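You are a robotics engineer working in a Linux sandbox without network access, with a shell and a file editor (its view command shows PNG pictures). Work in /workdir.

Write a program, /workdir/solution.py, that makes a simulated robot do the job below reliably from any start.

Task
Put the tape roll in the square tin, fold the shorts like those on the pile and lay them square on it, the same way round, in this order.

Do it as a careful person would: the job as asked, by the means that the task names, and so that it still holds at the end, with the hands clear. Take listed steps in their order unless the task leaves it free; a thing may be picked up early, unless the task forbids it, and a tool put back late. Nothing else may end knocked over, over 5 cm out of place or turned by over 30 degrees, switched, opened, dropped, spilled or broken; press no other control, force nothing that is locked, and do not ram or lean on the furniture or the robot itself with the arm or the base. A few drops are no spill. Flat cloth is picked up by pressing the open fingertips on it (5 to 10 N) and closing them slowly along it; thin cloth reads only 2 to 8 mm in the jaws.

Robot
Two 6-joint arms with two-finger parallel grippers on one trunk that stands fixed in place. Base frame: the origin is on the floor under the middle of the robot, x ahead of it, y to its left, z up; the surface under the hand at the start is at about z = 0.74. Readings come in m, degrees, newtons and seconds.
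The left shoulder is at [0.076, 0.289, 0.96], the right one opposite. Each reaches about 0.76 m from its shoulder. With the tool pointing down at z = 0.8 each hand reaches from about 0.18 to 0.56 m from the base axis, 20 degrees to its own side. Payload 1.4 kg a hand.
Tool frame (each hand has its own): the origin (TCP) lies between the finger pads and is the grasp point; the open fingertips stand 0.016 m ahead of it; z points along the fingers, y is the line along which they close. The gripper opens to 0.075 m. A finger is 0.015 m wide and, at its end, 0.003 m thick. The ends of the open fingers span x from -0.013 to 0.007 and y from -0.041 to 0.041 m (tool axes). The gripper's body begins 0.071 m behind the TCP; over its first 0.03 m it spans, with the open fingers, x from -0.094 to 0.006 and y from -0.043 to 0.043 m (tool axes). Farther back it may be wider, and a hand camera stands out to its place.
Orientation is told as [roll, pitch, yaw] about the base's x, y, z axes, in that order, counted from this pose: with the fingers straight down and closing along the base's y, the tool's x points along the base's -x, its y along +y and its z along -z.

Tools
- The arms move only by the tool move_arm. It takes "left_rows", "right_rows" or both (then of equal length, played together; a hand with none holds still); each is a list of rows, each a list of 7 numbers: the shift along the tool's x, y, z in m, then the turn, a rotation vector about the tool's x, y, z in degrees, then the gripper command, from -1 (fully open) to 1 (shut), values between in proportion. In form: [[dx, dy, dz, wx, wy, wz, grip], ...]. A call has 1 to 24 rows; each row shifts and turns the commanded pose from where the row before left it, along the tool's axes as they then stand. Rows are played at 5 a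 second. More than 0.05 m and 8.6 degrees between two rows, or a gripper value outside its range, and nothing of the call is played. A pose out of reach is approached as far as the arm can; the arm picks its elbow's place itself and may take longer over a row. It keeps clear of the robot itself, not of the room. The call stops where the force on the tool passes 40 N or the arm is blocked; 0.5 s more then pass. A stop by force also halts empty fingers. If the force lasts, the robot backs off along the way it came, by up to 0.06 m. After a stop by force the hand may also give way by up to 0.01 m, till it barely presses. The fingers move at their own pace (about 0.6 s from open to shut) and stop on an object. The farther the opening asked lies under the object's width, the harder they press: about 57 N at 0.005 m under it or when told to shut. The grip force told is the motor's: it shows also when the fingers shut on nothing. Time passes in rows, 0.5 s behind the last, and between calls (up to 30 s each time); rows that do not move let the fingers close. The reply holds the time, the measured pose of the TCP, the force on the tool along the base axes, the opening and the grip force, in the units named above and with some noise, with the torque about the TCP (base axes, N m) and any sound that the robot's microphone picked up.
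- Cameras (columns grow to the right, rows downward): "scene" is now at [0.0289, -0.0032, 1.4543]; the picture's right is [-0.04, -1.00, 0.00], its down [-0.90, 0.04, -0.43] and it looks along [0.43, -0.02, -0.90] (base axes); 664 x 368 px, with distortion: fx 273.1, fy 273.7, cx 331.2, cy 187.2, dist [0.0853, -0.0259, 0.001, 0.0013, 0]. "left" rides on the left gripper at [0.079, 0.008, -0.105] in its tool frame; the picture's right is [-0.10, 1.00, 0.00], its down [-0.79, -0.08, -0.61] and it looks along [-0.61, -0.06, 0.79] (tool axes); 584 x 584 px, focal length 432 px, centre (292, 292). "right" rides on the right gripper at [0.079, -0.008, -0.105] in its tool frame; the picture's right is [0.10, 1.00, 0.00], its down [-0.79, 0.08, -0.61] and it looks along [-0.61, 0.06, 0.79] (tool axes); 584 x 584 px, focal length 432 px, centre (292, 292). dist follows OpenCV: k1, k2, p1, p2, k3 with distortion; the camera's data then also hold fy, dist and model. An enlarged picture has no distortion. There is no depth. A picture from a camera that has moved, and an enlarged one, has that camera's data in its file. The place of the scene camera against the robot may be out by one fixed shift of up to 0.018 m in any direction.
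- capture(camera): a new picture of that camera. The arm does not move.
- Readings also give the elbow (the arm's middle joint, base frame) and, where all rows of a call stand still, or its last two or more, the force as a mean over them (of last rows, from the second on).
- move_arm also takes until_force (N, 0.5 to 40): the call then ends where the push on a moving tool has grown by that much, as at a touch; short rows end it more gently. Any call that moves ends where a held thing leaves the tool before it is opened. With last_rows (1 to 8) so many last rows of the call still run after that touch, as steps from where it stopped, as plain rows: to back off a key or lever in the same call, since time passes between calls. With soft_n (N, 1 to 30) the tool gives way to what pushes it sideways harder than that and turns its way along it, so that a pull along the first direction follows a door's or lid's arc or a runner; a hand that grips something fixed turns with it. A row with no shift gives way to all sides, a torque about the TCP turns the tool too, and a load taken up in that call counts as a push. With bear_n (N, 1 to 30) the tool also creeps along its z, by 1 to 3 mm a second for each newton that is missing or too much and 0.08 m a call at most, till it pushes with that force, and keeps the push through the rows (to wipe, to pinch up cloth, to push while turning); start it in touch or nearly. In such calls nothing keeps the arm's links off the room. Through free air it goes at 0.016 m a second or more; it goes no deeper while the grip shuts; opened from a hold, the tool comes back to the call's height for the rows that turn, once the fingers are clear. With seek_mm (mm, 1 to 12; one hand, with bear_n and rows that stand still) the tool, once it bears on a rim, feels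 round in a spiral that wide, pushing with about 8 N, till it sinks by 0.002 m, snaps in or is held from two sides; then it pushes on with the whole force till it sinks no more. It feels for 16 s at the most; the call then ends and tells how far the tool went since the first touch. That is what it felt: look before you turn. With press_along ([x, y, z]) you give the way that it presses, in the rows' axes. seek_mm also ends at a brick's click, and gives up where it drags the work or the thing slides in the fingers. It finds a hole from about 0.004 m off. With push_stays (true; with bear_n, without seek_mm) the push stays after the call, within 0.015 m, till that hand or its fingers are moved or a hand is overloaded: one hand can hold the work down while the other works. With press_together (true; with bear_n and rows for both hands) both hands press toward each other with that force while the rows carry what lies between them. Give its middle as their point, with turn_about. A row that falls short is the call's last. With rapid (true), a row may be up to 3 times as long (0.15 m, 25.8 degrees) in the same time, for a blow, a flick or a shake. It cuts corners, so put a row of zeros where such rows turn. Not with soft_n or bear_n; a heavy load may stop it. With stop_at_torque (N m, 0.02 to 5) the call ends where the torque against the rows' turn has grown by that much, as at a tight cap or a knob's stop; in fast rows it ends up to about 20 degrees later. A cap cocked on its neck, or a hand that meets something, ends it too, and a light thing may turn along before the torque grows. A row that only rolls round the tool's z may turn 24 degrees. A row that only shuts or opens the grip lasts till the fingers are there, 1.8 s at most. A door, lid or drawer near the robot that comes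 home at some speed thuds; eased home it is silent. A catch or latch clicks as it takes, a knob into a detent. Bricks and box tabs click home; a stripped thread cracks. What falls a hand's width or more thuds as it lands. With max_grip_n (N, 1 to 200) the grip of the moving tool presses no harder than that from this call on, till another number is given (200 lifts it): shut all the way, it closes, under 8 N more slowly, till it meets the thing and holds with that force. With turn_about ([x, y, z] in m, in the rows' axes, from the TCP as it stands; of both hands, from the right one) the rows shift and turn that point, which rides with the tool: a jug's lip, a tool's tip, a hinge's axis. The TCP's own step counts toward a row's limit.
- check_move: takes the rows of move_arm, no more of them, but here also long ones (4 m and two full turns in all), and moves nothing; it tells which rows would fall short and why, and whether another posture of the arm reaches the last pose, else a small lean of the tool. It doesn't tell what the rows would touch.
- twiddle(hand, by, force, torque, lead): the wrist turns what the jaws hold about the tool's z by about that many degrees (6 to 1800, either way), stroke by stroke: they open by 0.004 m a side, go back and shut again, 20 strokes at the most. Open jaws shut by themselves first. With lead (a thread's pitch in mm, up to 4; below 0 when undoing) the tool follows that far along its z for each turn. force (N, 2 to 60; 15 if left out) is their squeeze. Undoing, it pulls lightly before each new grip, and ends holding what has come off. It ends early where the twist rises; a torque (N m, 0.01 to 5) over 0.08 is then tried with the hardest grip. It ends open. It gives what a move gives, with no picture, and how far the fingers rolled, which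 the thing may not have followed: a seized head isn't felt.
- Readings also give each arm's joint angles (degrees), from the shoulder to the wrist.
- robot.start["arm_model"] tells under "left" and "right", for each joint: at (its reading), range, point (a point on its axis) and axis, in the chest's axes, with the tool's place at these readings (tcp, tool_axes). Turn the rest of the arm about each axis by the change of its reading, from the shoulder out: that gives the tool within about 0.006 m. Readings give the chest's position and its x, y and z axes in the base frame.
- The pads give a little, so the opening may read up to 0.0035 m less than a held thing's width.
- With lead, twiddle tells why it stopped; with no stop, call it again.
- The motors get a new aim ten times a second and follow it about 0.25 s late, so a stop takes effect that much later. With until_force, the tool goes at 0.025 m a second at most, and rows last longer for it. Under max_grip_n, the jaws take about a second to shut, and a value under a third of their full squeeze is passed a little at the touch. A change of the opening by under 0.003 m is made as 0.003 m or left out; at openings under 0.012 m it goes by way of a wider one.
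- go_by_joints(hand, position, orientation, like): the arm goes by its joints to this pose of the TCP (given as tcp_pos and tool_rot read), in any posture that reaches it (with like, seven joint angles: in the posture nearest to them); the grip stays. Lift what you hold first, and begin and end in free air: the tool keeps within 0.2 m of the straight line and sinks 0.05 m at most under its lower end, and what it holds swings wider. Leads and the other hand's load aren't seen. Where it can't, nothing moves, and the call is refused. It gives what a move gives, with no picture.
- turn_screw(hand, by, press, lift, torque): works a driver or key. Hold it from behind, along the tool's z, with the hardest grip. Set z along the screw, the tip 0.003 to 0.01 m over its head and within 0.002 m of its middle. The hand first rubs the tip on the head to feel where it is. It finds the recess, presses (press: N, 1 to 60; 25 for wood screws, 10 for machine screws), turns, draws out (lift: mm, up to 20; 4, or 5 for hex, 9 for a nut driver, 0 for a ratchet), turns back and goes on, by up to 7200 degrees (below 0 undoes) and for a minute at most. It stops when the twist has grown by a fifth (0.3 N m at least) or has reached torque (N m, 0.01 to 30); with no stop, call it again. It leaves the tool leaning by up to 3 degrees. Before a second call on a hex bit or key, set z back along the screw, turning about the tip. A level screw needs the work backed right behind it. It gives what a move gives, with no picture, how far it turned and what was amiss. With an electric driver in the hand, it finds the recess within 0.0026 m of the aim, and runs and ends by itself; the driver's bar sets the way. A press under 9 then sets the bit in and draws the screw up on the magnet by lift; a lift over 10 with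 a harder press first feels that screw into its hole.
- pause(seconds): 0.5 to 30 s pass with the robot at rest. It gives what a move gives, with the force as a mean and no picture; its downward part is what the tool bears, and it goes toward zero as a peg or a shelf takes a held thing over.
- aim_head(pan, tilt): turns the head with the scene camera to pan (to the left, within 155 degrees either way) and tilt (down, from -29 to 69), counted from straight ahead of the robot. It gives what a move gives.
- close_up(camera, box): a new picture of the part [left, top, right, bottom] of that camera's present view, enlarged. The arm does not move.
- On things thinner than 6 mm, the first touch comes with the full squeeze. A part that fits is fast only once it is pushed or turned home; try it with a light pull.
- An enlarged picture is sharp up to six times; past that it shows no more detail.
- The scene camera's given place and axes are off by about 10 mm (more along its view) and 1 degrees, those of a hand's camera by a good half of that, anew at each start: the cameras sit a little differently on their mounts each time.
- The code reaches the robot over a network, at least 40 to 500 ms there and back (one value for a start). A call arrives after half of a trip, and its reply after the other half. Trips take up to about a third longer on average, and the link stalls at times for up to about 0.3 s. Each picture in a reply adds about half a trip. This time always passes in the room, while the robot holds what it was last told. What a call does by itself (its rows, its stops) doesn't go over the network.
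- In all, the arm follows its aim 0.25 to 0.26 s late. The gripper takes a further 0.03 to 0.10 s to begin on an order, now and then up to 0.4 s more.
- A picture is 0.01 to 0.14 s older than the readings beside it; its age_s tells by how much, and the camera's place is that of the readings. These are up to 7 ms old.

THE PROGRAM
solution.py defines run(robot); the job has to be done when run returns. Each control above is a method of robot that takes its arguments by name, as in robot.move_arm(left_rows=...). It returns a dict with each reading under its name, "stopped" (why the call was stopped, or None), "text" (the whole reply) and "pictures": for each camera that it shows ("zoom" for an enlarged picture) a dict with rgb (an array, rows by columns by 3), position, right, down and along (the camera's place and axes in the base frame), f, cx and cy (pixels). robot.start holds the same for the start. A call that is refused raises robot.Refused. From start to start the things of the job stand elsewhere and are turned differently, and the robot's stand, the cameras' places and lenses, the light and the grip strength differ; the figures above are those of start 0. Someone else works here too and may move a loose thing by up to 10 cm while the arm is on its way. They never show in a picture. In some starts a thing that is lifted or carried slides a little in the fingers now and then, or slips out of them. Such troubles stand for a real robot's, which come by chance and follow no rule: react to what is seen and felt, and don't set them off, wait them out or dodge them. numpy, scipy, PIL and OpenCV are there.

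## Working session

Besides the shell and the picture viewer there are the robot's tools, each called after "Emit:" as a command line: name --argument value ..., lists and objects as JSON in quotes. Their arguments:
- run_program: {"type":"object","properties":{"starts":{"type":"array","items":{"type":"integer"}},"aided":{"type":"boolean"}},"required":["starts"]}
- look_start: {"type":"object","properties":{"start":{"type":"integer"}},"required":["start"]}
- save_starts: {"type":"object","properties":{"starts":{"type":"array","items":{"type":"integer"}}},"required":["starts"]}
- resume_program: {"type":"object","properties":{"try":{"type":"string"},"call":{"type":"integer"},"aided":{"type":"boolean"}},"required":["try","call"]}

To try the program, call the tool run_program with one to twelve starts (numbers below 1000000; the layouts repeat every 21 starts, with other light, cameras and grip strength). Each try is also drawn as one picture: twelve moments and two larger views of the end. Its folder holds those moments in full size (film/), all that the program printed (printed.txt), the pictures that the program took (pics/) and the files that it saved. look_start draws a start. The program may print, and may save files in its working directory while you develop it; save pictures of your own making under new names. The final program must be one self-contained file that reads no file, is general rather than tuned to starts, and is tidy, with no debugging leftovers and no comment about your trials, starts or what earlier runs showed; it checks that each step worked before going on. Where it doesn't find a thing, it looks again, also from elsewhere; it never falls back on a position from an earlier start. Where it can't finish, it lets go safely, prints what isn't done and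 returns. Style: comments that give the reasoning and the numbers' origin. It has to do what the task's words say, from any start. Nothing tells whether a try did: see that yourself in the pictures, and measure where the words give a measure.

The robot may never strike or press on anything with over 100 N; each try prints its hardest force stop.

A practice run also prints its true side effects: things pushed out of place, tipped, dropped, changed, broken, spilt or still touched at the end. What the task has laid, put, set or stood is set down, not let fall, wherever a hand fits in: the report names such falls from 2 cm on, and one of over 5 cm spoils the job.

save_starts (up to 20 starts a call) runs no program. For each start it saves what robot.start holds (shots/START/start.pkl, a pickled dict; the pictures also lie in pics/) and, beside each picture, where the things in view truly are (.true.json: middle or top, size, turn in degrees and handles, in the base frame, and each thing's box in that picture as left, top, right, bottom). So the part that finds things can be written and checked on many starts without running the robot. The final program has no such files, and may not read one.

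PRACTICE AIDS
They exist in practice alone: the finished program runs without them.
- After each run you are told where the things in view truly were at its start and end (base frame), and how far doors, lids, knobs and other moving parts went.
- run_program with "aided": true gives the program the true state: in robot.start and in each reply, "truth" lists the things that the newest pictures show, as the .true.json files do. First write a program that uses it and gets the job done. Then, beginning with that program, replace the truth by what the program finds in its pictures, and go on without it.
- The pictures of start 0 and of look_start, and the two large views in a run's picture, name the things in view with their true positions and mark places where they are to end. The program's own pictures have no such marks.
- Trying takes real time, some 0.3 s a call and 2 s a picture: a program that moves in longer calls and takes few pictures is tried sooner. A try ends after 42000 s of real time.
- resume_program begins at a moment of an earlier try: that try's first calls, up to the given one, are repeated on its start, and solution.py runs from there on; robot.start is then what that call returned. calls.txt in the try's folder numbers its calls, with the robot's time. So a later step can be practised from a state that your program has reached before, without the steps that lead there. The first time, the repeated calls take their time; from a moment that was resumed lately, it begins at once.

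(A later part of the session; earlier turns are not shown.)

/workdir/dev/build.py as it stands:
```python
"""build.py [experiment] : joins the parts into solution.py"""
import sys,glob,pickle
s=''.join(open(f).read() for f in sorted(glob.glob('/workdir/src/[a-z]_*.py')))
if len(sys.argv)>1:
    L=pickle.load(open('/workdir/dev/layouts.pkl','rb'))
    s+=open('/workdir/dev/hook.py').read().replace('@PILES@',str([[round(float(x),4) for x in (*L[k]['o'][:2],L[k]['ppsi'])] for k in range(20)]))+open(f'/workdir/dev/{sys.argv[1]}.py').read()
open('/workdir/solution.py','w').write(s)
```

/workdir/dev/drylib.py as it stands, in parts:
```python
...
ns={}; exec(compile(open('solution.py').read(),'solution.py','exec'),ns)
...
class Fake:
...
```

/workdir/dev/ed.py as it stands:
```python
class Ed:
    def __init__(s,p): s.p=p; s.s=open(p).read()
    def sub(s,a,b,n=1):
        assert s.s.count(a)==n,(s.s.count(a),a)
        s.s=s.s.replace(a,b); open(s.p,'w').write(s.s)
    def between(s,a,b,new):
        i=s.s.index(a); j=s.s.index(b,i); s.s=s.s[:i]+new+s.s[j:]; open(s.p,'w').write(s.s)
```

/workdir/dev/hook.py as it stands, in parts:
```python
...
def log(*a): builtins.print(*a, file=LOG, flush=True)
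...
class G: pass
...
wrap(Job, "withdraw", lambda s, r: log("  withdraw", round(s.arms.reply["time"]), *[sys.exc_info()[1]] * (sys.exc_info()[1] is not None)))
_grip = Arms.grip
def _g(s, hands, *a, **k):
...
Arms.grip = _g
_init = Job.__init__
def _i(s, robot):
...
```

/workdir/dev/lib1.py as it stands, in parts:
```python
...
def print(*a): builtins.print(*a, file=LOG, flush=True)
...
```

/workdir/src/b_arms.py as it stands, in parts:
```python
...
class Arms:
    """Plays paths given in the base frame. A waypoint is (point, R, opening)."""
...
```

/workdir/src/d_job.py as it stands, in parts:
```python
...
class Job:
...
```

Emit:
run_program --starts '[180,201,222,187,208,172,193,196,197,189,174,195]' --aided true

```text
start 180: the program crashed; ended at 45 s after 24 calls; force stops 0; side effects: ws shorts is still touched; picture: runs/032_start180/film.png
truly, at the start (base frame, m): tape roll middle [0.346, -0.155, 0.749], turned 104.0 degrees; tin top [0.469, -0.322, 0.744], turned -85.0 degrees; blue work shorts middle [0.543, 0.247, 0.743], its own corners (two of the hem, then the upper outer ends) [[0.278, 0.542, 0.747], [0.334, -0.09, 0.746], [0.801, 0.07, 0.747], [0.766, 0.462, 0.751]], the middle of its top edge [0.784, 0.268, 0.742], 100% lying open; square tin middle [0.469, -0.322, 0.755], turned -85.0 degrees
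truly, at the end (base frame, m): tape roll middle [0.346, -0.155, 0.749], turned 104.0 degrees; tin top [0.469, -0.322, 0.744], turned -85.0 degrees; blue work shorts middle [0.543, 0.248, 0.743], its own corners (two of the hem, then the upper outer ends) [[0.297, 0.531, 0.754], [0.334, -0.091, 0.745], [0.801, 0.07, 0.745], [0.765, 0.463, 0.75]], the middle of its top edge [0.783, 0.269, 0.742], 100% lying open
Traceback (most recent call last):
  File "solution.py", line 1099, in run
    steps[name]()
    ~~~~~~~~~~~^^
  File "solution.py", line 1094, in <lambda>
    "fold one leg of the shorts over the other": lambda: job.retried(job.fold_in_half, 4),
                                                         ~~~~~~~~~~~^^^^^^^^^^^^^^^^^^^^^
  File "solution.py", line 674, in retried
    return step()
  File "solution.py", line 1134, in g
    r = f(self, *a, **k); after(self, r, *a, **k); return r
  File "solution.py", line 922, in fold_in_half
    bite = self.pinch(hold, 0.05, {"left": 10 + 2 * attempt})["left"]
           ~~~~~~~~~~^^^^^^^^^^^^^^^^^^^^^^^^^^^^^^^^^^^^^^^^
  File "solution.py", line 1134, in g
    r = f(self, *a, **k); after(self, r, *a, **k); return r
                          ~~~~~^^^^^^^^^^^^^^^^^^
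  File "solution.py", line 1143, in <lambda>
    wrap(Job, "pinch", lambda s, r, poses, *a: log("  pinch", *[f"{h[0]} w={s.arms.width(h)*1000:.1f} d={mm(r[h][0]-p)} r={np.round(R@turn_between(R,r[h][1])).astype(int)} F={G.press[h]}" for h, (p, R) in poses.items()]))
                                                                                                                                                                               ^^^^^^^
AttributeError: type object 'G' has no attribute 'press'

start 201: the program crashed; ended at 35 s after 21 calls; force stops 0; side effects: ws shorts is still touched; picture: runs/032_start201/film.png
truly, at the start (base frame, m): tape roll middle [0.346, -0.155, 0.749], turned 104.0 degrees; tin top [0.469, -0.322, 0.744], turned -85.0 degrees; blue work shorts middle [0.543, 0.247, 0.743], its own corners (two of the hem, then the upper outer ends) [[0.278, 0.542, 0.747], [0.334, -0.09, 0.746], [0.801, 0.07, 0.747], [0.766, 0.462, 0.751]], the middle of its top edge [0.784, 0.268, 0.742], 100% lying open; square tin middle [0.469, -0.322, 0.755], turned -85.0 degrees
truly, at the end (base frame, m): tape roll middle [0.346, -0.155, 0.749], turned 104.0 degrees; tin top [0.469, -0.322, 0.744], turned -85.0 degrees; blue work shorts middle [0.541, 0.251, 0.743], its own corners (two of the hem, then the upper outer ends) [[0.289, 0.544, 0.746], [0.337, -0.089, 0.745], [0.796, 0.074, 0.747], [0.763, 0.462, 0.753]], the middle of its top edge [0.781, 0.269, 0.742], 100% lying open
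Traceback (most recent call last):
  File "solution.py", line 1099, in run
    steps[name]()
    ~~~~~~~~~~~^^
  File "solution.py", line 1094, in <lambda>
    "fold one leg of the shorts over the other": lambda: job.retried(job.fold_in_half, 4),
                                                         ~~~~~~~~~~~^^^^^^^^^^^^^^^^^^^^^
  File "solution.py", line 674, in retried
    return step()
  File "solution.py", line 1134, in g
    r = f(self, *a, **k); after(self, r, *a, **k); return r
  File "solution.py", line 922, in fold_in_half
    bite = self.pinch(hold, 0.05, {"left": 10 + 2 * attempt})["left"]
           ~~~~~~~~~~^^^^^^^^^^^^^^^^^^^^^^^^^^^^^^^^^^^^^^^^
  File "solution.py", line 1134, in g
    r = f(self, *a, **k); after(self, r, *a, **k); return r
                          ~~~~~^^^^^^^^^^^^^^^^^^
  File "solution.py", line 1143, in <lambda>
    wrap(Job, "pinch", lambda s, r, poses, *a: log("  pinch", *[f"{h[0]} w={s.arms.width(h)*1000:.1f} d={mm(r[h][0]-p)} r={np.round(R@turn_between(R,r[h][1])).astype(int)} F={G.press[h]}" for h, (p, R) in poses.items()]))
                                                                                                                                                                               ^^^^^^^
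AttributeError: type object 'G' has no attribute 'press'

start 222: the program crashed; ended at 43 s after 24 calls; force stops 0; side effects: ws shorts is still touched; picture: runs/032_start222/film.png
truly, at the start (base frame, m): tape roll middle [0.346, -0.155, 0.749], turned 104.0 degrees; tin top [0.469, -0.322, 0.744], turned -85.0 degrees; blue work shorts middle [0.543, 0.247, 0.743], its own corners (two of the hem, then the upper outer ends) [[0.278, 0.542, 0.747], [0.334, -0.09, 0.746], [0.801, 0.07, 0.747], [0.766, 0.462, 0.751]], the middle of its top edge [0.784, 0.268, 0.742], 100% lying open; square tin middle [0.469, -0.322, 0.755], turned -85.0 degrees; folded work shorts middle [0.734, -0.231, 0.764], turned -105.0 degrees; folded work shorts middle [0.735, -0.228, 0.748], turned -108.0 degrees
truly, at the end (base frame, m): tape roll middle [0.346, -0.155, 0.749], turned 104.0 degrees; tin top [0.469, -0.322, 0.744], turned -85.0 degrees; blue work shorts middle [0.541, 0.248, 0.743], its own corners (two of the hem, then the upper outer ends) [[0.298, 0.54, 0.745], [0.334, -0.091, 0.745], [0.8, 0.072, 0.746], [0.762, 0.465, 0.751]], the middle of its top edge [0.782, 0.27, 0.742], 100% lying open
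Traceback (most recent call last):
  File "solution.py", line 1099, in run
    steps[name]()
    ~~~~~~~~~~~^^
  File "solution.py", line 1094, in <lambda>
    "fold one leg of the shorts over the other": lambda: job.retried(job.fold_in_half, 4),
                                                         ~~~~~~~~~~~^^^^^^^^^^^^^^^^^^^^^
  File "solution.py", line 674, in retried
    return step()
  File "solution.py", line 1134, in g
    r = f(self, *a, **k); after(self, r, *a, **k); return r
  File "solution.py", line 922, in fold_in_half
    bite = self.pinch(hold, 0.05, {"left": 10 + 2 * attempt})["left"]
           ~~~~~~~~~~^^^^^^^^^^^^^^^^^^^^^^^^^^^^^^^^^^^^^^^^
  File "solution.py", line 1134, in g
    r = f(self, *a, **k); after(self, r, *a, **k); return r
                          ~~~~~^^^^^^^^^^^^^^^^^^
  File "solution.py", line 1143, in <lambda>
    wrap(Job, "pinch", lambda s, r, poses, *a: log("  pinch", *[f"{h[0]} w={s.arms.width(h)*1000:.1f} d={mm(r[h][0]-p)} r={np.round(R@turn_between(R,r[h][1])).astype(int)} F={G.press[h]}" for h, (p, R) in poses.items()]))
                                                                                                                                                                               ^^^^^^^
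AttributeError: type object 'G' has no attribute 'press'

start 187: the program crashed; ended at 42 s after 26 calls; force stops 0; side effects: ws shorts is still touched; picture: runs/032_start187/film.png
truly, at the start (base frame, m): tape roll middle [0.459, -0.12, 0.749], turned 123.0 degrees; tin top [0.455, -0.255, 0.744], turned -85.0 degrees; blue work shorts middle [0.532, 0.313, 0.743], its own corners (two of the hem, then the upper outer ends) [[0.268, 0.609, 0.747], [0.321, -0.023, 0.746], [0.789, 0.135, 0.747], [0.756, 0.527, 0.751]], the middle of its top edge [0.773, 0.333, 0.742], 100% lying open; square tin middle [0.455, -0.255, 0.755], turned -85.0 degrees; front end shield middle [0.601, -0.795, 0.754], turned -85.0 degrees
truly, at the end (base frame, m): tape roll middle [0.459, -0.12, 0.749], turned 123.0 degrees; tin top [0.455, -0.255, 0.744], turned -85.0 degrees; blue work shorts middle [0.532, 0.314, 0.742], its own corners (two of the hem, then the upper outer ends) [[0.275, 0.611, 0.745], [0.321, -0.023, 0.744], [0.789, 0.135, 0.745], [0.756, 0.528, 0.75]], the middle of its top edge [0.773, 0.333, 0.742], 100% lying open
Traceback (most recent call last):
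  File "solution.py", line 1099, in run
    steps[name]()
    ~~~~~~~~~~~^^
  File "solution.py", line 1094, in <lambda>
    "fold one leg of the shorts over the other": lambda: job.retried(job.fold_in_half, 4),
                                                         ~~~~~~~~~~~^^^^^^^^^^^^^^^^^^^^^
  File "solution.py", line 674, in retried
    return step()
  File "solution.py", line 1134, in g
    r = f(self, *a, **k); after(self, r, *a, **k); return r
  File "solution.py", line 922, in fold_in_half
    bite = self.pinch(hold, 0.05, {"left": 10 + 2 * attempt})["left"]
           ~~~~~~~~~~^^^^^^^^^^^^^^^^^^^^^^^^^^^^^^^^^^^^^^^^
  File "solution.py", line 1134, in g
    r = f(self, *a, **k); after(self, r, *a, **k); return r
                          ~~~~~^^^^^^^^^^^^^^^^^^
  File "solution.py", line 1143, in <lambda>
    wrap(Job, "pinch", lambda s, r, poses, *a: log("  pinch", *[f"{h[0]} w={s.arms.width(h)*1000:.1f} d={mm(r[h][0]-p)} r={np.round(R@turn_between(R,r[h][1])).astype(int)} F={G.press[h]}" for h, (p, R) in poses.items()]))
                                                                                                                                                                               ^^^^^^^
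AttributeError: type object 'G' has no attribute 'press'

start 208: the program crashed; ended at 48 s after 24 calls; force stops 0; side effects: ws shorts is still touched; picture: runs/032_start208/film.png
truly, at the start (base frame, m): tape roll middle [0.459, -0.12, 0.749], turned 123.0 degrees; tin top [0.455, -0.255, 0.744], turned -85.0 degrees; blue work shorts middle [0.532, 0.313, 0.743], its own corners (two of the hem, then the upper outer ends) [[0.268, 0.609, 0.747], [0.321, -0.023, 0.746], [0.789, 0.135, 0.747], [0.756, 0.527, 0.751]], the middle of its top edge [0.773, 0.333, 0.742], 100% lying open; square tin middle [0.455, -0.255, 0.755], turned -85.0 degrees
truly, at the end (base frame, m): tape roll middle [0.459, -0.12, 0.749], turned 123.0 degrees; tin top [0.455, -0.255, 0.744], turned -85.0 degrees; blue work shorts middle [0.53, 0.315, 0.743], its own corners (two of the hem, then the upper outer ends) [[0.279, 0.605, 0.767], [0.321, -0.023, 0.744], [0.788, 0.138, 0.746], [0.75, 0.531, 0.75]], the middle of its top edge [0.77, 0.336, 0.742], 100% lying open
Traceback (most recent call last):
  File "solution.py", line 1099, in run
    steps[name]()
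    ~~~~~~~~~~~^^
  File "solution.py", line 1094, in <lambda>
    "fold one leg of the shorts over the other": lambda: job.retried(job.fold_in_half, 4),
                                                         ~~~~~~~~~~~^^^^^^^^^^^^^^^^^^^^^
  File "solution.py", line 674, in retried
    return step()
  File "solution.py", line 1134, in g
    r = f(self, *a, **k); after(self, r, *a, **k); return r
  File "solution.py", line 922, in fold_in_half
    bite = self.pinch(hold, 0.05, {"left": 10 + 2 * attempt})["left"]
           ~~~~~~~~~~^^^^^^^^^^^^^^^^^^^^^^^^^^^^^^^^^^^^^^^^
  File "solution.py", line 1134, in g
    r = f(self, *a, **k); after(self, r, *a, **k); return r
                          ~~~~~^^^^^^^^^^^^^^^^^^
  File "solution.py", line 1143, in <lambda>
    wrap(Job, "pinch", lambda s, r, poses, *a: log("  pinch", *[f"{h[0]} w={s.arms.width(h)*1000:.1f} d={mm(r[h][0]-p)} r={np.round(R@turn_between(R,r[h][1])).astype(int)} F={G.press[h]}" for h, (p, R) in poses.items()]))
                                                                                                                                                                               ^^^^^^^
AttributeError: type object 'G' has no attribute 'press'

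start 172: the program crashed; ended at 46 s after 21 calls; force stops 0; side effects: ws shorts is still touched; picture: runs/032_start172/film.png
truly, at the start (base frame, m): tape roll middle [0.391, -0.118, 0.749], turned 75.0 degrees; tin top [0.367, -0.285, 0.744], turned -93.0 degrees; blue work shorts middle [0.524, 0.266, 0.743], its own corners (two of the hem, then the upper outer ends) [[0.306, 0.597, 0.747], [0.267, -0.036, 0.746], [0.753, 0.053, 0.747], [0.777, 0.446, 0.751]], the middle of its top edge [0.766, 0.251, 0.742], 100% lying open; square tin middle [0.367, -0.285, 0.755], turned -93.0 degrees; folded work shorts middle [0.665, -0.221, 0.764], turned -102.0 degrees; folded work shorts middle [0.658, -0.224, 0.748], turned -104.0 degrees
truly, at the end (base frame, m): tape roll middle [0.391, -0.118, 0.749], turned 75.0 degrees; tin top [0.367, -0.285, 0.744], turned -93.0 degrees; blue work shorts middle [0.524, 0.266, 0.742], its own corners (two of the hem, then the upper outer ends) [[0.322, 0.597, 0.746], [0.267, -0.036, 0.744], [0.753, 0.053, 0.745], [0.777, 0.447, 0.75]], the middle of its top edge [0.766, 0.252, 0.742], 100% lying open
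Traceback (most recent call last):
  File "solution.py", line 1099, in run
    steps[name]()
    ~~~~~~~~~~~^^
  File "solution.py", line 1094, in <lambda>
    "fold one leg of the shorts over the other": lambda: job.retried(job.fold_in_half, 4),
                                                         ~~~~~~~~~~~^^^^^^^^^^^^^^^^^^^^^
  File "solution.py", line 674, in retried
    return step()
  File "solution.py", line 1134, in g
    r = f(self, *a, **k); after(self, r, *a, **k); return r
  File "solution.py", line 922, in fold_in_half
    bite = self.pinch(hold, 0.05, {"left": 10 + 2 * attempt})["left"]
           ~~~~~~~~~~^^^^^^^^^^^^^^^^^^^^^^^^^^^^^^^^^^^^^^^^
  File "solution.py", line 1134, in g
    r = f(self, *a, **k); after(self, r, *a, **k); return r
                          ~~~~~^^^^^^^^^^^^^^^^^^
  File "solution.py", line 1143, in <lambda>
    wrap(Job, "pinch", lambda s, r, poses, *a: log("  pinch", *[f"{h[0]} w={s.arms.width(h)*1000:.1f} d={mm(r[h][0]-p)} r={np.round(R@turn_between(R,r[h][1])).astype(int)} F={G.press[h]}" for h, (p, R) in poses.items()]))
                                                                                                                                                                               ^^^^^^^
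AttributeError: type object 'G' has no attribute 'press'

start 193: the program crashed; ended at 53 s after 28 calls; force stops 0; side effects: ws shorts is still touched; picture: runs/032_start193/film.png
truly, at the start (base frame, m): tape roll middle [0.391, -0.119, 0.749], turned 75.0 degrees; tin top [0.367, -0.285, 0.744], turned -93.0 degrees; blue work shorts middle [0.524, 0.266, 0.743], its own corners (two of the hem, then the upper outer ends) [[0.306, 0.597, 0.747], [0.267, -0.036, 0.746], [0.753, 0.053, 0.747], [0.777, 0.446, 0.751]], the middle of its top edge [0.766, 0.251, 0.742], 100% lying open; square tin middle [0.367, -0.285, 0.755], turned -93.0 degrees; folded work shorts middle [0.665, -0.221, 0.764], turned -102.0 degrees; folded work shorts middle [0.658, -0.224, 0.748], turned -104.0 degrees
truly, at the end (base frame, m): tape roll middle [0.391, -0.119, 0.749], turned 75.0 degrees; tin top [0.367, -0.285, 0.744], turned -93.0 degrees; blue work shorts middle [0.523, 0.271, 0.743], its own corners (two of the hem, then the upper outer ends) [[0.32, 0.593, 0.762], [0.271, -0.035, 0.745], [0.749, 0.058, 0.747], [0.774, 0.447, 0.753]], the middle of its top edge [0.763, 0.253, 0.742], 100% lying open
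Traceback (most recent call last):
  File "solution.py", line 1099, in run
    steps[name]()
    ~~~~~~~~~~~^^
  File "solution.py", line 1094, in <lambda>
    "fold one leg of the shorts over the other": lambda: job.retried(job.fold_in_half, 4),
                                                         ~~~~~~~~~~~^^^^^^^^^^^^^^^^^^^^^
  File "solution.py", line 674, in retried
    return step()
  File "solution.py", line 1134, in g
    r = f(self, *a, **k); after(self, r, *a, **k); return r
  File "solution.py", line 922, in fold_in_half
    bite = self.pinch(hold, 0.05, {"left": 10 + 2 * attempt})["left"]
           ~~~~~~~~~~^^^^^^^^^^^^^^^^^^^^^^^^^^^^^^^^^^^^^^^^
  File "solution.py", line 1134, in g
    r = f(self, *a, **k); after(self, r, *a, **k); return r
                          ~~~~~^^^^^^^^^^^^^^^^^^
  File "solution.py", line 1143, in <lambda>
    wrap(Job, "pinch", lambda s, r, poses, *a: log("  pinch", *[f"{h[0]} w={s.arms.width(h)*1000:.1f} d={mm(r[h][0]-p)} r={np.round(R@turn_between(R,r[h][1])).astype(int)} F={G.press[h]}" for h, (p, R) in poses.items()]))
                                                                                                                                                                               ^^^^^^^
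AttributeError: type object 'G' has no attribute 'press'

start 196: the program crashed; ended at 39 s after 21 calls; force stops 0; side effects: ws shorts is still touched; picture: runs/032_start196/film.png
truly, at the start (base frame, m): tape roll middle [0.437, -0.116, 0.749], turned -74.0 degrees; tin top [0.491, -0.24, 0.744], turned -80.0 degrees; blue work shorts middle [0.512, 0.333, 0.743], its own corners (two of the hem, then the upper outer ends) [[0.22, 0.602, 0.747], [0.334, -0.022, 0.746], [0.785, 0.181, 0.747], [0.713, 0.568, 0.751]], the middle of its top edge [0.749, 0.376, 0.742], 100% lying open; square tin middle [0.491, -0.24, 0.755], turned -80.0 degrees
truly, at the end (base frame, m): tape roll middle [0.437, -0.116, 0.749], turned -74.0 degrees; tin top [0.491, -0.24, 0.744], turned -80.0 degrees; blue work shorts middle [0.511, 0.335, 0.743], its own corners (two of the hem, then the upper outer ends) [[0.226, 0.604, 0.748], [0.335, -0.022, 0.745], [0.783, 0.182, 0.746], [0.712, 0.568, 0.752]], the middle of its top edge [0.748, 0.377, 0.742], 100% lying open
Traceback (most recent call last):
  File "solution.py", line 1099, in run
    steps[name]()
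    ~~~~~~~~~~~^^
  File "solution.py", line 1094, in <lambda>
    "fold one leg of the shorts over the other": lambda: job.retried(job.fold_in_half, 4),
                                                         ~~~~~~~~~~~^^^^^^^^^^^^^^^^^^^^^
  File "solution.py", line 674, in retried
    return step()
  File "solution.py", line 1134, in g
    r = f(self, *a, **k); after(self, r, *a, **k); return r
  File "solution.py", line 922, in fold_in_half
    bite = self.pinch(hold, 0.05, {"left": 10 + 2 * attempt})["left"]
           ~~~~~~~~~~^^^^^^^^^^^^^^^^^^^^^^^^^^^^^^^^^^^^^^^^
  File "solution.py", line 1134, in g
    r = f(self, *a, **k); after(self, r, *a, **k); return r
                          ~~~~~^^^^^^^^^^^^^^^^^^
  File "solution.py", line 1143, in <lambda>
    wrap(Job, "pinch", lambda s, r, poses, *a: log("  pinch", *[f"{h[0]} w={s.arms.width(h)*1000:.1f} d={mm(r[h][0]-p)} r={np.round(R@turn_between(R,r[h][1])).astype(int)} F={G.press[h]}" for h, (p, R) in poses.items()]))
                                                                                                                                                                               ^^^^^^^
AttributeError: type object 'G' has no attribute 'press'

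start 197: the program crashed; ended at 41 s after 21 calls; force stops 0; side effects: ws shorts is still touched; picture: runs/032_start197/film.png
truly, at the start (base frame, m): tape roll middle [0.397, -0.055, 0.749], turned 12.0 degrees; tin top [0.491, -0.241, 0.744], turned -76.0 degrees; blue work shorts middle [0.477, 0.333, 0.743], its own corners (two of the hem, then the upper outer ends) [[0.17, 0.584, 0.747], [0.322, -0.032, 0.746], [0.759, 0.198, 0.747], [0.665, 0.579, 0.751]], the middle of its top edge [0.712, 0.39, 0.742], 100% lying open; square tin middle [0.491, -0.241, 0.755], turned -76.0 degrees
truly, at the end (base frame, m): tape roll middle [0.397, -0.055, 0.749], turned 12.0 degrees; tin top [0.491, -0.241, 0.744], turned -76.0 degrees; blue work shorts middle [0.475, 0.334, 0.743], its own corners (two of the hem, then the upper outer ends) [[0.191, 0.589, 0.741], [0.322, -0.033, 0.745], [0.758, 0.2, 0.746], [0.66, 0.582, 0.751]], the middle of its top edge [0.709, 0.393, 0.742], 100% lying open
Traceback (most recent call last):
  File "solution.py", line 1099, in run
    steps[name]()
    ~~~~~~~~~~~^^
  File "solution.py", line 1094, in <lambda>
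    "fold one leg of the shorts over the other": lambda: job.retried(job.fold_in_half, 4),
                                                         ~~~~~~~~~~~^^^^^^^^^^^^^^^^^^^^^
  File "solution.py", line 674, in retried
    return step()
  File "solution.py", line 1134, in g
    r = f(self, *a, **k); after(self, r, *a, **k); return r
  File "solution.py", line 922, in fold_in_half
    bite = self.pinch(hold, 0.05, {"left": 10 + 2 * attempt})["left"]
           ~~~~~~~~~~^^^^^^^^^^^^^^^^^^^^^^^^^^^^^^^^^^^^^^^^
  File "solution.py", line 1134, in g
    r = f(self, *a, **k); after(self, r, *a, **k); return r
                          ~~~~~^^^^^^^^^^^^^^^^^^
  File "solution.py", line 1143, in <lambda>
    wrap(Job, "pinch", lambda s, r, poses, *a: log("  pinch", *[f"{h[0]} w={s.arms.width(h)*1000:.1f} d={mm(r[h][0]-p)} r={np.round(R@turn_between(R,r[h][1])).astype(int)} F={G.press[h]}" for h, (p, R) in poses.items()]))
                                                                                                                                                                               ^^^^^^^
AttributeError: type object 'G' has no attribute 'press'

start 189: the program crashed; ended at 46 s after 24 calls; force stops 0; side effects: ws shorts is still touched; picture: runs/032_start189/film.png
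truly, at the start (base frame, m): tape roll middle [0.384, -0.188, 0.749], turned -75.0 degrees; tin top [0.383, -0.368, 0.744], turned -93.0 degrees; blue work shorts middle [0.534, 0.186, 0.743], its own corners (two of the hem, then the upper outer ends) [[0.312, 0.514, 0.747], [0.281, -0.119, 0.746], [0.765, -0.025, 0.747], [0.784, 0.368, 0.751]], the middle of its top edge [0.776, 0.174, 0.742], 100% lying open; square tin middle [0.383, -0.368, 0.755], turned -93.0 degrees; folded work shorts middle [0.675, -0.322, 0.764], turned -88.0 degrees; folded work shorts middle [0.669, -0.332, 0.748], turned -90.0 degrees
truly, at the end (base frame, m): tape roll middle [0.384, -0.188, 0.749], turned -75.0 degrees; tin top [0.383, -0.368, 0.744], turned -93.0 degrees; blue work shorts middle [0.534, 0.186, 0.743], its own corners (two of the hem, then the upper outer ends) [[0.329, 0.496, 0.752], [0.281, -0.12, 0.744], [0.765, -0.025, 0.745], [0.784, 0.37, 0.75]], the middle of its top edge [0.775, 0.174, 0.742], 100% lying open; square tin middle [0.383, -0.368, 0.755], turned -93.0 degrees
Traceback (most recent call last):
  File "solution.py", line 1099, in run
    steps[name]()
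    ~~~~~~~~~~~^^
  File "solution.py", line 1094, in <lambda>
    "fold one leg of the shorts over the other": lambda: job.retried(job.fold_in_half, 4),
                                                         ~~~~~~~~~~~^^^^^^^^^^^^^^^^^^^^^
  File "solution.py", line 674, in retried
    return step()
  File "solution.py", line 1134, in g
    r = f(self, *a, **k); after(self, r, *a, **k); return r
  File "solution.py", line 922, in fold_in_half
    bite = self.pinch(hold, 0.05, {"left": 10 + 2 * attempt})["left"]
           ~~~~~~~~~~^^^^^^^^^^^^^^^^^^^^^^^^^^^^^^^^^^^^^^^^
  File "solution.py", line 1134, in g
    r = f(self, *a, **k); after(self, r, *a, **k); return r
                          ~~~~~^^^^^^^^^^^^^^^^^^
  File "solution.py", line 1143, in <lambda>
    wrap(Job, "pinch", lambda s, r, poses, *a: log("  pinch", *[f"{h[0]} w={s.arms.width(h)*1000:.1f} d={mm(r[h][0]-p)} r={np.round(R@turn_between(R,r[h][1])).astype(int)} F={G.press[h]}" for h, (p, R) in poses.items()]))
                                                                                                                                                                               ^^^^^^^
AttributeError: type object 'G' has no attribute 'press'

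start 174: the program crashed; ended at 42 s after 24 calls; force stops 0; side effects: ws shorts is still touched; picture: runs/032_start174/film.png
truly, at the start (base frame, m): tape roll middle [0.341, -0.273, 0.749], turned 86.0 degrees; tin top [0.435, -0.395, 0.744], turned -88.0 degrees; blue work shorts middle [0.534, 0.17, 0.743], its own corners (two of the hem, then the upper outer ends) [[0.283, 0.477, 0.747], [0.31, -0.157, 0.746], [0.784, -0.018, 0.747], [0.767, 0.375, 0.751]], the middle of its top edge [0.776, 0.18, 0.742], 100% lying open; square tin middle [0.435, -0.395, 0.755], turned -88.0 degrees; folded work shorts middle [0.683, -0.323, 0.764], turned -74.0 degrees; folded work shorts middle [0.68, -0.328, 0.748], turned -77.0 degrees
truly, at the end (base frame, m): tape roll middle [0.341, -0.273, 0.749], turned 86.0 degrees; tin top [0.435, -0.395, 0.744], turned -88.0 degrees; blue work shorts middle [0.534, 0.17, 0.743], its own corners (two of the hem, then the upper outer ends) [[0.3, 0.474, 0.746], [0.31, -0.157, 0.744], [0.784, -0.019, 0.745], [0.767, 0.376, 0.75]], the middle of its top edge [0.776, 0.18, 0.742], 100% lying open
Traceback (most recent call last):
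  File "solution.py", line 1099, in run
    steps[name]()
    ~~~~~~~~~~~^^
  File "solution.py", line 1094, in <lambda>
    "fold one leg of the shorts over the other": lambda: job.retried(job.fold_in_half, 4),
                                                         ~~~~~~~~~~~^^^^^^^^^^^^^^^^^^^^^
  File "solution.py", line 674, in retried
    return step()
  File "solution.py", line 1134, in g
    r = f(self, *a, **k); after(self, r, *a, **k); return r
  File "solution.py", line 922, in fold_in_half
    bite = self.pinch(hold, 0.05, {"left": 10 + 2 * attempt})["left"]
           ~~~~~~~~~~^^^^^^^^^^^^^^^^^^^^^^^^^^^^^^^^^^^^^^^^
  File "solution.py", line 1134, in g
    r = f(self, *a, **k); after(self, r, *a, **k); return r
                          ~~~~~^^^^^^^^^^^^^^^^^^
  File "solution.py", line 1143, in <lambda>
    wrap(Job, "pinch", lambda s, r, poses, *a: log("  pinch", *[f"{h[0]} w={s.arms.width(h)*1000:.1f} d={mm(r[h][0]-p)} r={np.round(R@turn_between(R,r[h][1])).astype(int)} F={G.press[h]}" for h, (p, R) in poses.items()]))
                                                                                                                                                                               ^^^^^^^
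AttributeError: type object 'G' has no attribute 'press'

start 195: the program crashed; ended at 44 s after 24 calls; force stops 0; side effects: ws shorts is still touched; picture: runs/032_start195/film.png
truly, at the start (base frame, m): tape roll middle [0.341, -0.273, 0.749], turned 86.0 degrees; tin top [0.435, -0.395, 0.744], turned -88.0 degrees; blue work shorts middle [0.534, 0.17, 0.743], its own corners (two of the hem, then the upper outer ends) [[0.283, 0.477, 0.747], [0.31, -0.157, 0.746], [0.784, -0.018, 0.747], [0.767, 0.375, 0.751]], the middle of its top edge [0.776, 0.18, 0.742], 100% lying open; square tin middle [0.435, -0.395, 0.755], turned -88.0 degrees; folded work shorts middle [0.683, -0.323, 0.764], turned -74.0 degrees; folded work shorts middle [0.68, -0.328, 0.748], turned -77.0 degrees
truly, at the end (base frame, m): tape roll middle [0.341, -0.273, 0.749], turned 86.0 degrees; tin top [0.435, -0.395, 0.744], turned -88.0 degrees; blue work shorts middle [0.534, 0.17, 0.742], its own corners (two of the hem, then the upper outer ends) [[0.299, 0.474, 0.748], [0.31, -0.158, 0.744], [0.784, -0.019, 0.745], [0.767, 0.376, 0.75]], the middle of its top edge [0.776, 0.18, 0.742], 100% lying open; square tin middle [0.435, -0.395, 0.755], turned -88.0 degrees
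Traceback (most recent call last):
  File "solution.py", line 1099, in run
    steps[name]()
    ~~~~~~~~~~~^^
  File "solution.py", line 1094, in <lambda>
    "fold one leg of the shorts over the other": lambda: job.retried(job.fold_in_half, 4),
                                                         ~~~~~~~~~~~^^^^^^^^^^^^^^^^^^^^^
  File "solution.py", line 674, in retried
    return step()
  File "solution.py", line 1134, in g
    r = f(self, *a, **k); after(self, r, *a, **k); return r
  File "solution.py", line 922, in fold_in_half
    bite = self.pinch(hold, 0.05, {"left": 10 + 2 * attempt})["left"]
           ~~~~~~~~~~^^^^^^^^^^^^^^^^^^^^^^^^^^^^^^^^^^^^^^^^
  File "solution.py", line 1134, in g
    r = f(self, *a, **k); after(self, r, *a, **k); return r
                          ~~~~~^^^^^^^^^^^^^^^^^^
  File "solution.py", line 1143, in <lambda>
    wrap(Job, "pinch", lambda s, r, poses, *a: log("  pinch", *[f"{h[0]} w={s.arms.width(h)*1000:.1f} d={mm(r[h][0]-p)} r={np.round(R@turn_between(R,r[h][1])).astype(int)} F={G.press[h]}" for h, (p, R) in poses.items()]))
                                                                                                                                                                               ^^^^^^^
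AttributeError: type object 'G' has no attribute 'press'
```

```bash
cd /workdir && python - <<'E'
exec(open('dev/ed.py').read())
e=Ed('dev/hook.py')
e.sub(" F={G.press[h]}","")
e.between("_grip = Arms.grip","_init = Job.__init__","")
open('dev/hook.py','a').write('''
_run = run
def run(robot):
    try: _run(robot)
    except Exception as x: log(traceback.format_exc()); print("EXCEPTION", repr(x))
''')
E
cat > dev/dry8.py <<'E'
"""dry run of the built experiment, hook and all"""
exec(open('dev/drylib.py').read())
SH=np.zeros(3); F=Fake(int(sys.argv[1])); ns['run'](F); print(open('log.txt').read()[-500:])
E
python dev/build.py e10 && python dev/dry8.py 12
```

```text
mid HL(-51.3,47.3,0.7) HR(-29.4,-12.2,0.6) WR(11.5,15.4,0.7) WL(-2.1,52.3,1.1) N(4.7,34.1,0.2) top 0.758 1.0 w (140,140)
variant I 0.035 0.035
    rapid 4 1.6
hands (53,-5,70) (42,-282,70)
mid HL(-51.3,47.3,0.7) HR(-29.4,-12.2,0.6) WR(11.5,15.4,0.7) WL(-2.1,52.3,1.1) N(4.7,34.1,0.2) top 0.758 1.0 w (140,140)
variant A 0.035 0.035
    rapid 4 1.6
hands (53,-5,70) (42,-282,70)
mid HL(-51.3,47.3,0.7) HR(-29.4,-12.2,0.6) WR(11.5,15.4,0.7) WL(-2.1,52.3,1.1) N(4.7,34.1,0.2) top 0.758 1.0 w (140,140)
```

Emit:
run_program --starts '[180,201,222,187,208,172,193,196,197,189,174,195]' --aided true

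```text
start 180: the program ran to its end; ended at 279 s after 152 calls; force stops 0; side effects: ws shorts is still touched; picture: runs/033_start180/film.png
truly, at the start (base frame, m): tape roll middle [0.346, -0.155, 0.749], turned 104.0 degrees; tin top [0.469, -0.322, 0.744], turned -85.0 degrees; blue work shorts middle [0.543, 0.247, 0.743], its own corners (two of the hem, then the upper outer ends) [[0.278, 0.542, 0.747], [0.334, -0.09, 0.746], [0.801, 0.07, 0.747], [0.766, 0.462, 0.751]], the middle of its top edge [0.784, 0.268, 0.742], 100% lying open; square tin middle [0.469, -0.322, 0.755], turned -85.0 degrees
truly, at the end (base frame, m): tape roll middle [0.346, -0.155, 0.749], turned 104.0 degrees; tin top [0.469, -0.322, 0.744], turned -85.0 degrees; blue work shorts middle [0.731, -0.202, 0.788], its own corners (two of the hem, then the upper outer ends) [[0.739, -0.361, 0.774], [0.783, -0.352, 0.774], [0.856, -0.301, 0.775], [0.851, -0.287, 0.793]], the middle of its top edge [0.903, -0.113, 0.781], 27% lying open; folded work shorts middle [0.734, -0.231, 0.764], turned -105.0 degrees; folded work shorts middle [0.735, -0.228, 0.748], turned -108.0 degrees; square tin middle [0.469, -0.322, 0.755], turned -85.0 degrees

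start 201: the program ran to its end; ended at 255 s after 143 calls; force stops 0; side effects: ws shorts is still touched; picture: runs/033_start201/film.png
truly, at the start (base frame, m): tape roll middle [0.346, -0.155, 0.749], turned 104.0 degrees; tin top [0.469, -0.322, 0.744], turned -85.0 degrees; blue work shorts middle [0.543, 0.247, 0.743], its own corners (two of the hem, then the upper outer ends) [[0.278, 0.542, 0.747], [0.334, -0.09, 0.746], [0.801, 0.07, 0.747], [0.766, 0.462, 0.751]], the middle of its top edge [0.784, 0.268, 0.742], 100% lying open; square tin middle [0.469, -0.322, 0.755], turned -85.0 degrees
truly, at the end (base frame, m): tape roll middle [0.346, -0.155, 0.749], turned 104.0 degrees; tin top [0.469, -0.322, 0.744], turned -85.0 degrees; blue work shorts middle [0.708, -0.202, 0.79], its own corners (two of the hem, then the upper outer ends) [[0.708, -0.351, 0.773], [0.737, -0.365, 0.78], [0.82, -0.313, 0.777], [0.833, -0.299, 0.79]], the middle of its top edge [0.881, -0.136, 0.777], 25% lying open; folded work shorts middle [0.734, -0.231, 0.764], turned -105.0 degrees; square tin middle [0.469, -0.322, 0.755], turned -85.0 degrees; folded work shorts middle [0.735, -0.228, 0.748], turned -108.0 degrees

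start 222: the program ran to its end; ended at 283 s after 144 calls; force stops 0; side effects: ws shorts is still touched; picture: runs/033_start222/film.png
truly, at the start (base frame, m): tape roll middle [0.346, -0.155, 0.749], turned 104.0 degrees; tin top [0.469, -0.322, 0.744], turned -85.0 degrees; blue work shorts middle [0.543, 0.247, 0.743], its own corners (two of the hem, then the upper outer ends) [[0.278, 0.542, 0.747], [0.334, -0.09, 0.746], [0.801, 0.07, 0.747], [0.766, 0.462, 0.751]], the middle of its top edge [0.784, 0.268, 0.742], 100% lying open; square tin middle [0.469, -0.322, 0.755], turned -85.0 degrees; folded work shorts middle [0.734, -0.231, 0.764], turned -105.0 degrees; folded work shorts middle [0.735, -0.228, 0.748], turned -108.0 degrees
truly, at the end (base frame, m): tape roll middle [0.346, -0.155, 0.749], turned 104.0 degrees; tin top [0.469, -0.322, 0.744], turned -85.0 degrees; blue work shorts middle [0.723, -0.195, 0.789], its own corners (two of the hem, then the upper outer ends) [[0.699, -0.344, 0.773], [0.778, -0.37, 0.775], [0.854, -0.289, 0.776], [0.847, -0.269, 0.792]], the middle of its top edge [0.887, -0.095, 0.775], 27% lying open; folded work shorts middle [0.734, -0.231, 0.764], turned -105.0 degrees; square tin middle [0.469, -0.322, 0.755], turned -85.0 degrees; folded work shorts middle [0.735, -0.228, 0.748], turned -108.0 degrees

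start 187: the program ran to its end; ended at 270 s after 152 calls; force stops 0; side effects: ws shorts is still touched; picture: runs/033_start187/film.png
truly, at the start (base frame, m): tape roll middle [0.459, -0.12, 0.749], turned 123.0 degrees; tin top [0.455, -0.255, 0.744], turned -85.0 degrees; blue work shorts middle [0.532, 0.313, 0.743], its own corners (two of the hem, then the upper outer ends) [[0.268, 0.609, 0.747], [0.321, -0.023, 0.746], [0.789, 0.135, 0.747], [0.756, 0.527, 0.751]], the middle of its top edge [0.773, 0.333, 0.742], 100% lying open; square tin middle [0.455, -0.255, 0.755], turned -85.0 degrees; front end shield middle [0.601, -0.795, 0.754], turned -85.0 degrees
truly, at the end (base frame, m): tape roll middle [0.459, -0.12, 0.749], turned 123.0 degrees; tin top [0.455, -0.255, 0.744], turned -85.0 degrees; blue work shorts middle [0.765, -0.083, 0.788], its own corners (two of the hem, then the upper outer ends) [[0.829, -0.222, 0.773], [0.842, -0.244, 0.776], [0.921, -0.135, 0.772], [0.89, -0.16, 0.78]], the middle of its top edge [0.908, 0.03, 0.794], 28% lying open; folded work shorts middle [0.776, -0.114, 0.764], turned -87.0 degrees; folded work shorts middle [0.769, -0.125, 0.748], turned -89.0 degrees; square tin middle [0.455, -0.255, 0.755], turned -85.0 degrees

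start 208: the program ran to its end; ended at 286 s after 149 calls; force stops 0; side effects: ws shorts is still touched; picture: runs/033_start208/film.png
truly, at the start (base frame, m): tape roll middle [0.459, -0.12, 0.749], turned 123.0 degrees; tin top [0.455, -0.255, 0.744], turned -85.0 degrees; blue work shorts middle [0.532, 0.313, 0.743], its own corners (two of the hem, then the upper outer ends) [[0.268, 0.609, 0.747], [0.321, -0.023, 0.746], [0.789, 0.135, 0.747], [0.756, 0.527, 0.751]], the middle of its top edge [0.773, 0.333, 0.742], 100% lying open; square tin middle [0.455, -0.255, 0.755], turned -85.0 degrees
truly, at the end (base frame, m): tape roll middle [0.459, -0.12, 0.749], turned 123.0 degrees; tin top [0.455, -0.255, 0.744], turned -85.0 degrees; blue work shorts middle [0.771, -0.09, 0.787], its own corners (two of the hem, then the upper outer ends) [[0.797, -0.23, 0.773], [0.827, -0.245, 0.774], [0.932, -0.15, 0.764], [0.925, -0.13, 0.789]], the middle of its top edge [0.918, 0.044, 0.774], 28% lying open; folded work shorts middle [0.776, -0.114, 0.764], turned -87.0 degrees; folded work shorts middle [0.769, -0.125, 0.748], turned -89.0 degrees; square tin middle [0.455, -0.255, 0.755], turned -85.0 degrees

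start 172: the program ran to its end; ended at 263 s after 147 calls; force stops 0; side effects: ws shorts is still touched; picture: runs/033_start172/film.png
truly, at the start (base frame, m): tape roll middle [0.391, -0.118, 0.749], turned 75.0 degrees; tin top [0.367, -0.285, 0.744], turned -93.0 degrees; blue work shorts middle [0.524, 0.266, 0.743], its own corners (two of the hem, then the upper outer ends) [[0.306, 0.597, 0.747], [0.267, -0.036, 0.746], [0.753, 0.053, 0.747], [0.777, 0.446, 0.751]], the middle of its top edge [0.766, 0.251, 0.742], 100% lying open; square tin middle [0.367, -0.285, 0.755], turned -93.0 degrees; folded work shorts middle [0.665, -0.221, 0.764], turned -102.0 degrees; folded work shorts middle [0.658, -0.224, 0.748], turned -104.0 degrees
truly, at the end (base frame, m): tape roll middle [0.391, -0.118, 0.749], turned 75.0 degrees; tin top [0.367, -0.285, 0.744], turned -93.0 degrees; blue work shorts middle [0.654, -0.187, 0.789], its own corners (two of the hem, then the upper outer ends) [[0.682, -0.336, 0.774], [0.686, -0.372, 0.774], [0.789, -0.281, 0.776], [0.778, -0.261, 0.789]], the middle of its top edge [0.825, -0.088, 0.78], 28% lying open; folded work shorts middle [0.665, -0.221, 0.764], turned -102.0 degrees; folded work shorts middle [0.658, -0.224, 0.748], turned -104.0 degrees; square tin middle [0.367, -0.285, 0.755], turned -93.0 degrees

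start 193: the program ran to its end; ended at 324 s after 153 calls; force stops 0; side effects: ws shorts is still touched; picture: runs/033_start193/film.png
truly, at the start (base frame, m): tape roll middle [0.391, -0.119, 0.749], turned 75.0 degrees; tin top [0.367, -0.285, 0.744], turned -93.0 degrees; blue work shorts middle [0.524, 0.266, 0.743], its own corners (two of the hem, then the upper outer ends) [[0.306, 0.597, 0.747], [0.267, -0.036, 0.746], [0.753, 0.053, 0.747], [0.777, 0.446, 0.751]], the middle of its top edge [0.766, 0.251, 0.742], 100% lying open; square tin middle [0.367, -0.285, 0.755], turned -93.0 degrees; folded work shorts middle [0.665, -0.221, 0.764], turned -102.0 degrees; folded work shorts middle [0.658, -0.224, 0.748], turned -104.0 degrees
truly, at the end (base frame, m): tape roll middle [0.391, -0.119, 0.749], turned 75.0 degrees; tin top [0.367, -0.285, 0.744], turned -93.0 degrees; blue work shorts middle [0.655, -0.202, 0.79], its own corners (two of the hem, then the upper outer ends) [[0.663, -0.339, 0.773], [0.684, -0.364, 0.776], [0.79, -0.317, 0.77], [0.763, -0.315, 0.791]], the middle of its top edge [0.838, -0.142, 0.786], 27% lying open; folded work shorts middle [0.665, -0.221, 0.764], turned -102.0 degrees; folded work shorts middle [0.658, -0.224, 0.748], turned -104.0 degrees; square tin middle [0.367, -0.285, 0.755], turned -93.0 degrees

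start 196: the program ran to its end; ended at 188 s after 123 calls; force stops 0; side effects: none; picture: runs/033_start196/film.png
truly, at the start (base frame, m): tape roll middle [0.437, -0.116, 0.749], turned -74.0 degrees; tin top [0.491, -0.24, 0.744], turned -80.0 degrees; blue work shorts middle [0.512, 0.333, 0.743], its own corners (two of the hem, then the upper outer ends) [[0.22, 0.602, 0.747], [0.334, -0.022, 0.746], [0.785, 0.181, 0.747], [0.713, 0.568, 0.751]], the middle of its top edge [0.749, 0.376, 0.742], 100% lying open; square tin middle [0.491, -0.24, 0.755], turned -80.0 degrees
truly, at the end (base frame, m): tape roll middle [0.437, -0.116, 0.749], turned -74.0 degrees; tin top [0.491, -0.24, 0.744], turned -80.0 degrees; blue work shorts middle [0.552, 0.193, 0.75], its own corners (two of the hem, then the upper outer ends) [[0.451, -0.009, 0.77], [0.417, -0.032, 0.751], [0.76, 0.171, 0.745], [0.748, 0.188, 0.757]], the middle of its top edge [0.727, 0.364, 0.752], 42% lying open
Not done: fold the shorts across and lay them square on the pile. Reason: the hand cameras don't show the cloth where the scene camera saw it

start 197: the program ran to its end; ended at 293 s after 145 calls; force stops 0; side effects: ws shorts is still touched; picture: runs/033_start197/film.png
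truly, at the start (base frame, m): tape roll middle [0.397, -0.055, 0.749], turned 12.0 degrees; tin top [0.491, -0.241, 0.744], turned -76.0 degrees; blue work shorts middle [0.477, 0.333, 0.743], its own corners (two of the hem, then the upper outer ends) [[0.17, 0.584, 0.747], [0.322, -0.032, 0.746], [0.759, 0.198, 0.747], [0.665, 0.579, 0.751]], the middle of its top edge [0.712, 0.39, 0.742], 100% lying open; square tin middle [0.491, -0.241, 0.755], turned -76.0 degrees
truly, at the end (base frame, m): tape roll middle [0.406, -0.092, 0.749], turned 9.0 degrees; tin top [0.491, -0.241, 0.744], turned -76.0 degrees; blue work shorts middle [0.743, -0.065, 0.787], its own corners (two of the hem, then the upper outer ends) [[0.812, -0.156, 0.773], [0.855, -0.189, 0.767], [0.902, -0.096, 0.767], [0.888, -0.112, 0.785]], the middle of its top edge [0.865, 0.075, 0.786], 27% lying open; folded work shorts middle [0.747, -0.087, 0.764], turned -78.0 degrees; folded work shorts middle [0.742, -0.1, 0.748], turned -80.0 degrees; square tin middle [0.491, -0.241, 0.755], turned -76.0 degrees

start 189: the program ran to its end; ended at 255 s after 135 calls; force stops 0; side effects: ws shorts is still touched; picture: runs/033_start189/film.png
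truly, at the start (base frame, m): tape roll middle [0.384, -0.188, 0.749], turned -75.0 degrees; tin top [0.383, -0.368, 0.744], turned -93.0 degrees; blue work shorts middle [0.534, 0.186, 0.743], its own corners (two of the hem, then the upper outer ends) [[0.312, 0.514, 0.747], [0.281, -0.119, 0.746], [0.765, -0.025, 0.747], [0.784, 0.368, 0.751]], the middle of its top edge [0.776, 0.174, 0.742], 100% lying open; square tin middle [0.383, -0.368, 0.755], turned -93.0 degrees; folded work shorts middle [0.675, -0.322, 0.764], turned -88.0 degrees; folded work shorts middle [0.669, -0.332, 0.748], turned -90.0 degrees
truly, at the end (base frame, m): tape roll middle [0.384, -0.188, 0.749], turned -75.0 degrees; tin top [0.383, -0.368, 0.744], turned -93.0 degrees; blue work shorts middle [0.692, -0.295, 0.789], its own corners (two of the hem, then the upper outer ends) [[0.728, -0.415, 0.773], [0.767, -0.448, 0.752], [0.84, -0.333, 0.742], [0.843, -0.331, 0.765]], the middle of its top edge [0.828, -0.156, 0.786], 27% lying open; folded work shorts middle [0.675, -0.322, 0.764], turned -88.0 degrees; folded work shorts middle [0.669, -0.332, 0.748], turned -90.0 degrees; square tin middle [0.383, -0.368, 0.755], turned -93.0 degrees

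start 174: the program ran to its end; ended at 250 s after 133 calls; force stops 0; side effects: ws shorts is still touched; picture: runs/033_start174/film.png
truly, at the start (base frame, m): tape roll middle [0.341, -0.273, 0.749], turned 86.0 degrees; tin top [0.435, -0.395, 0.744], turned -88.0 degrees; blue work shorts middle [0.534, 0.17, 0.743], its own corners (two of the hem, then the upper outer ends) [[0.283, 0.477, 0.747], [0.31, -0.157, 0.746], [0.784, -0.018, 0.747], [0.767, 0.375, 0.751]], the middle of its top edge [0.776, 0.18, 0.742], 100% lying open; square tin middle [0.435, -0.395, 0.755], turned -88.0 degrees; folded work shorts middle [0.683, -0.323, 0.764], turned -74.0 degrees; folded work shorts middle [0.68, -0.328, 0.748], turned -77.0 degrees
truly, at the end (base frame, m): tape roll middle [0.341, -0.273, 0.749], turned 86.0 degrees; tin top [0.435, -0.395, 0.744], turned -88.0 degrees; blue work shorts middle [0.683, -0.3, 0.792], its own corners (two of the hem, then the upper outer ends) [[0.694, -0.401, 0.773], [0.77, -0.444, 0.774], [0.703, -0.344, 0.775], [0.779, -0.305, 0.773]], the middle of its top edge [0.698, -0.159, 0.773], 23% lying open; folded work shorts middle [0.683, -0.323, 0.764], turned -74.0 degrees; folded work shorts middle [0.68, -0.328, 0.748], turned -77.0 degrees; square tin middle [0.435, -0.395, 0.755], turned -88.0 degrees

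start 195: the program ran to its end; ended at 267 s after 147 calls; force stops 2, the hardest at 53 N; side effects: ws shorts is still touched; picture: runs/033_start195/film.png
truly, at the start (base frame, m): tape roll middle [0.341, -0.273, 0.749], turned 86.0 degrees; tin top [0.435, -0.395, 0.744], turned -88.0 degrees; blue work shorts middle [0.534, 0.17, 0.743], its own corners (two of the hem, then the upper outer ends) [[0.283, 0.477, 0.747], [0.31, -0.157, 0.746], [0.784, -0.018, 0.747], [0.767, 0.375, 0.751]], the middle of its top edge [0.776, 0.18, 0.742], 100% lying open; square tin middle [0.435, -0.395, 0.755], turned -88.0 degrees; folded work shorts middle [0.683, -0.323, 0.764], turned -74.0 degrees; folded work shorts middle [0.68, -0.328, 0.748], turned -77.0 degrees
truly, at the end (base frame, m): tape roll middle [0.34, -0.273, 0.749], turned 85.0 degrees; tin top [0.435, -0.395, 0.744], turned -88.0 degrees; blue work shorts middle [0.699, -0.23, 0.783], its own corners (two of the hem, then the upper outer ends) [[0.707, -0.424, 0.774], [0.825, -0.122, 0.741], [0.871, -0.177, 0.741], [0.85, -0.259, 0.745]], the middle of its top edge [0.788, -0.089, 0.762], 31% lying open; folded work shorts middle [0.683, -0.323, 0.764], turned -74.0 degrees; folded work shorts middle [0.68, -0.328, 0.748], turned -77.0 degrees; square tin middle [0.435, -0.395, 0.755], turned -88.0 degrees
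```

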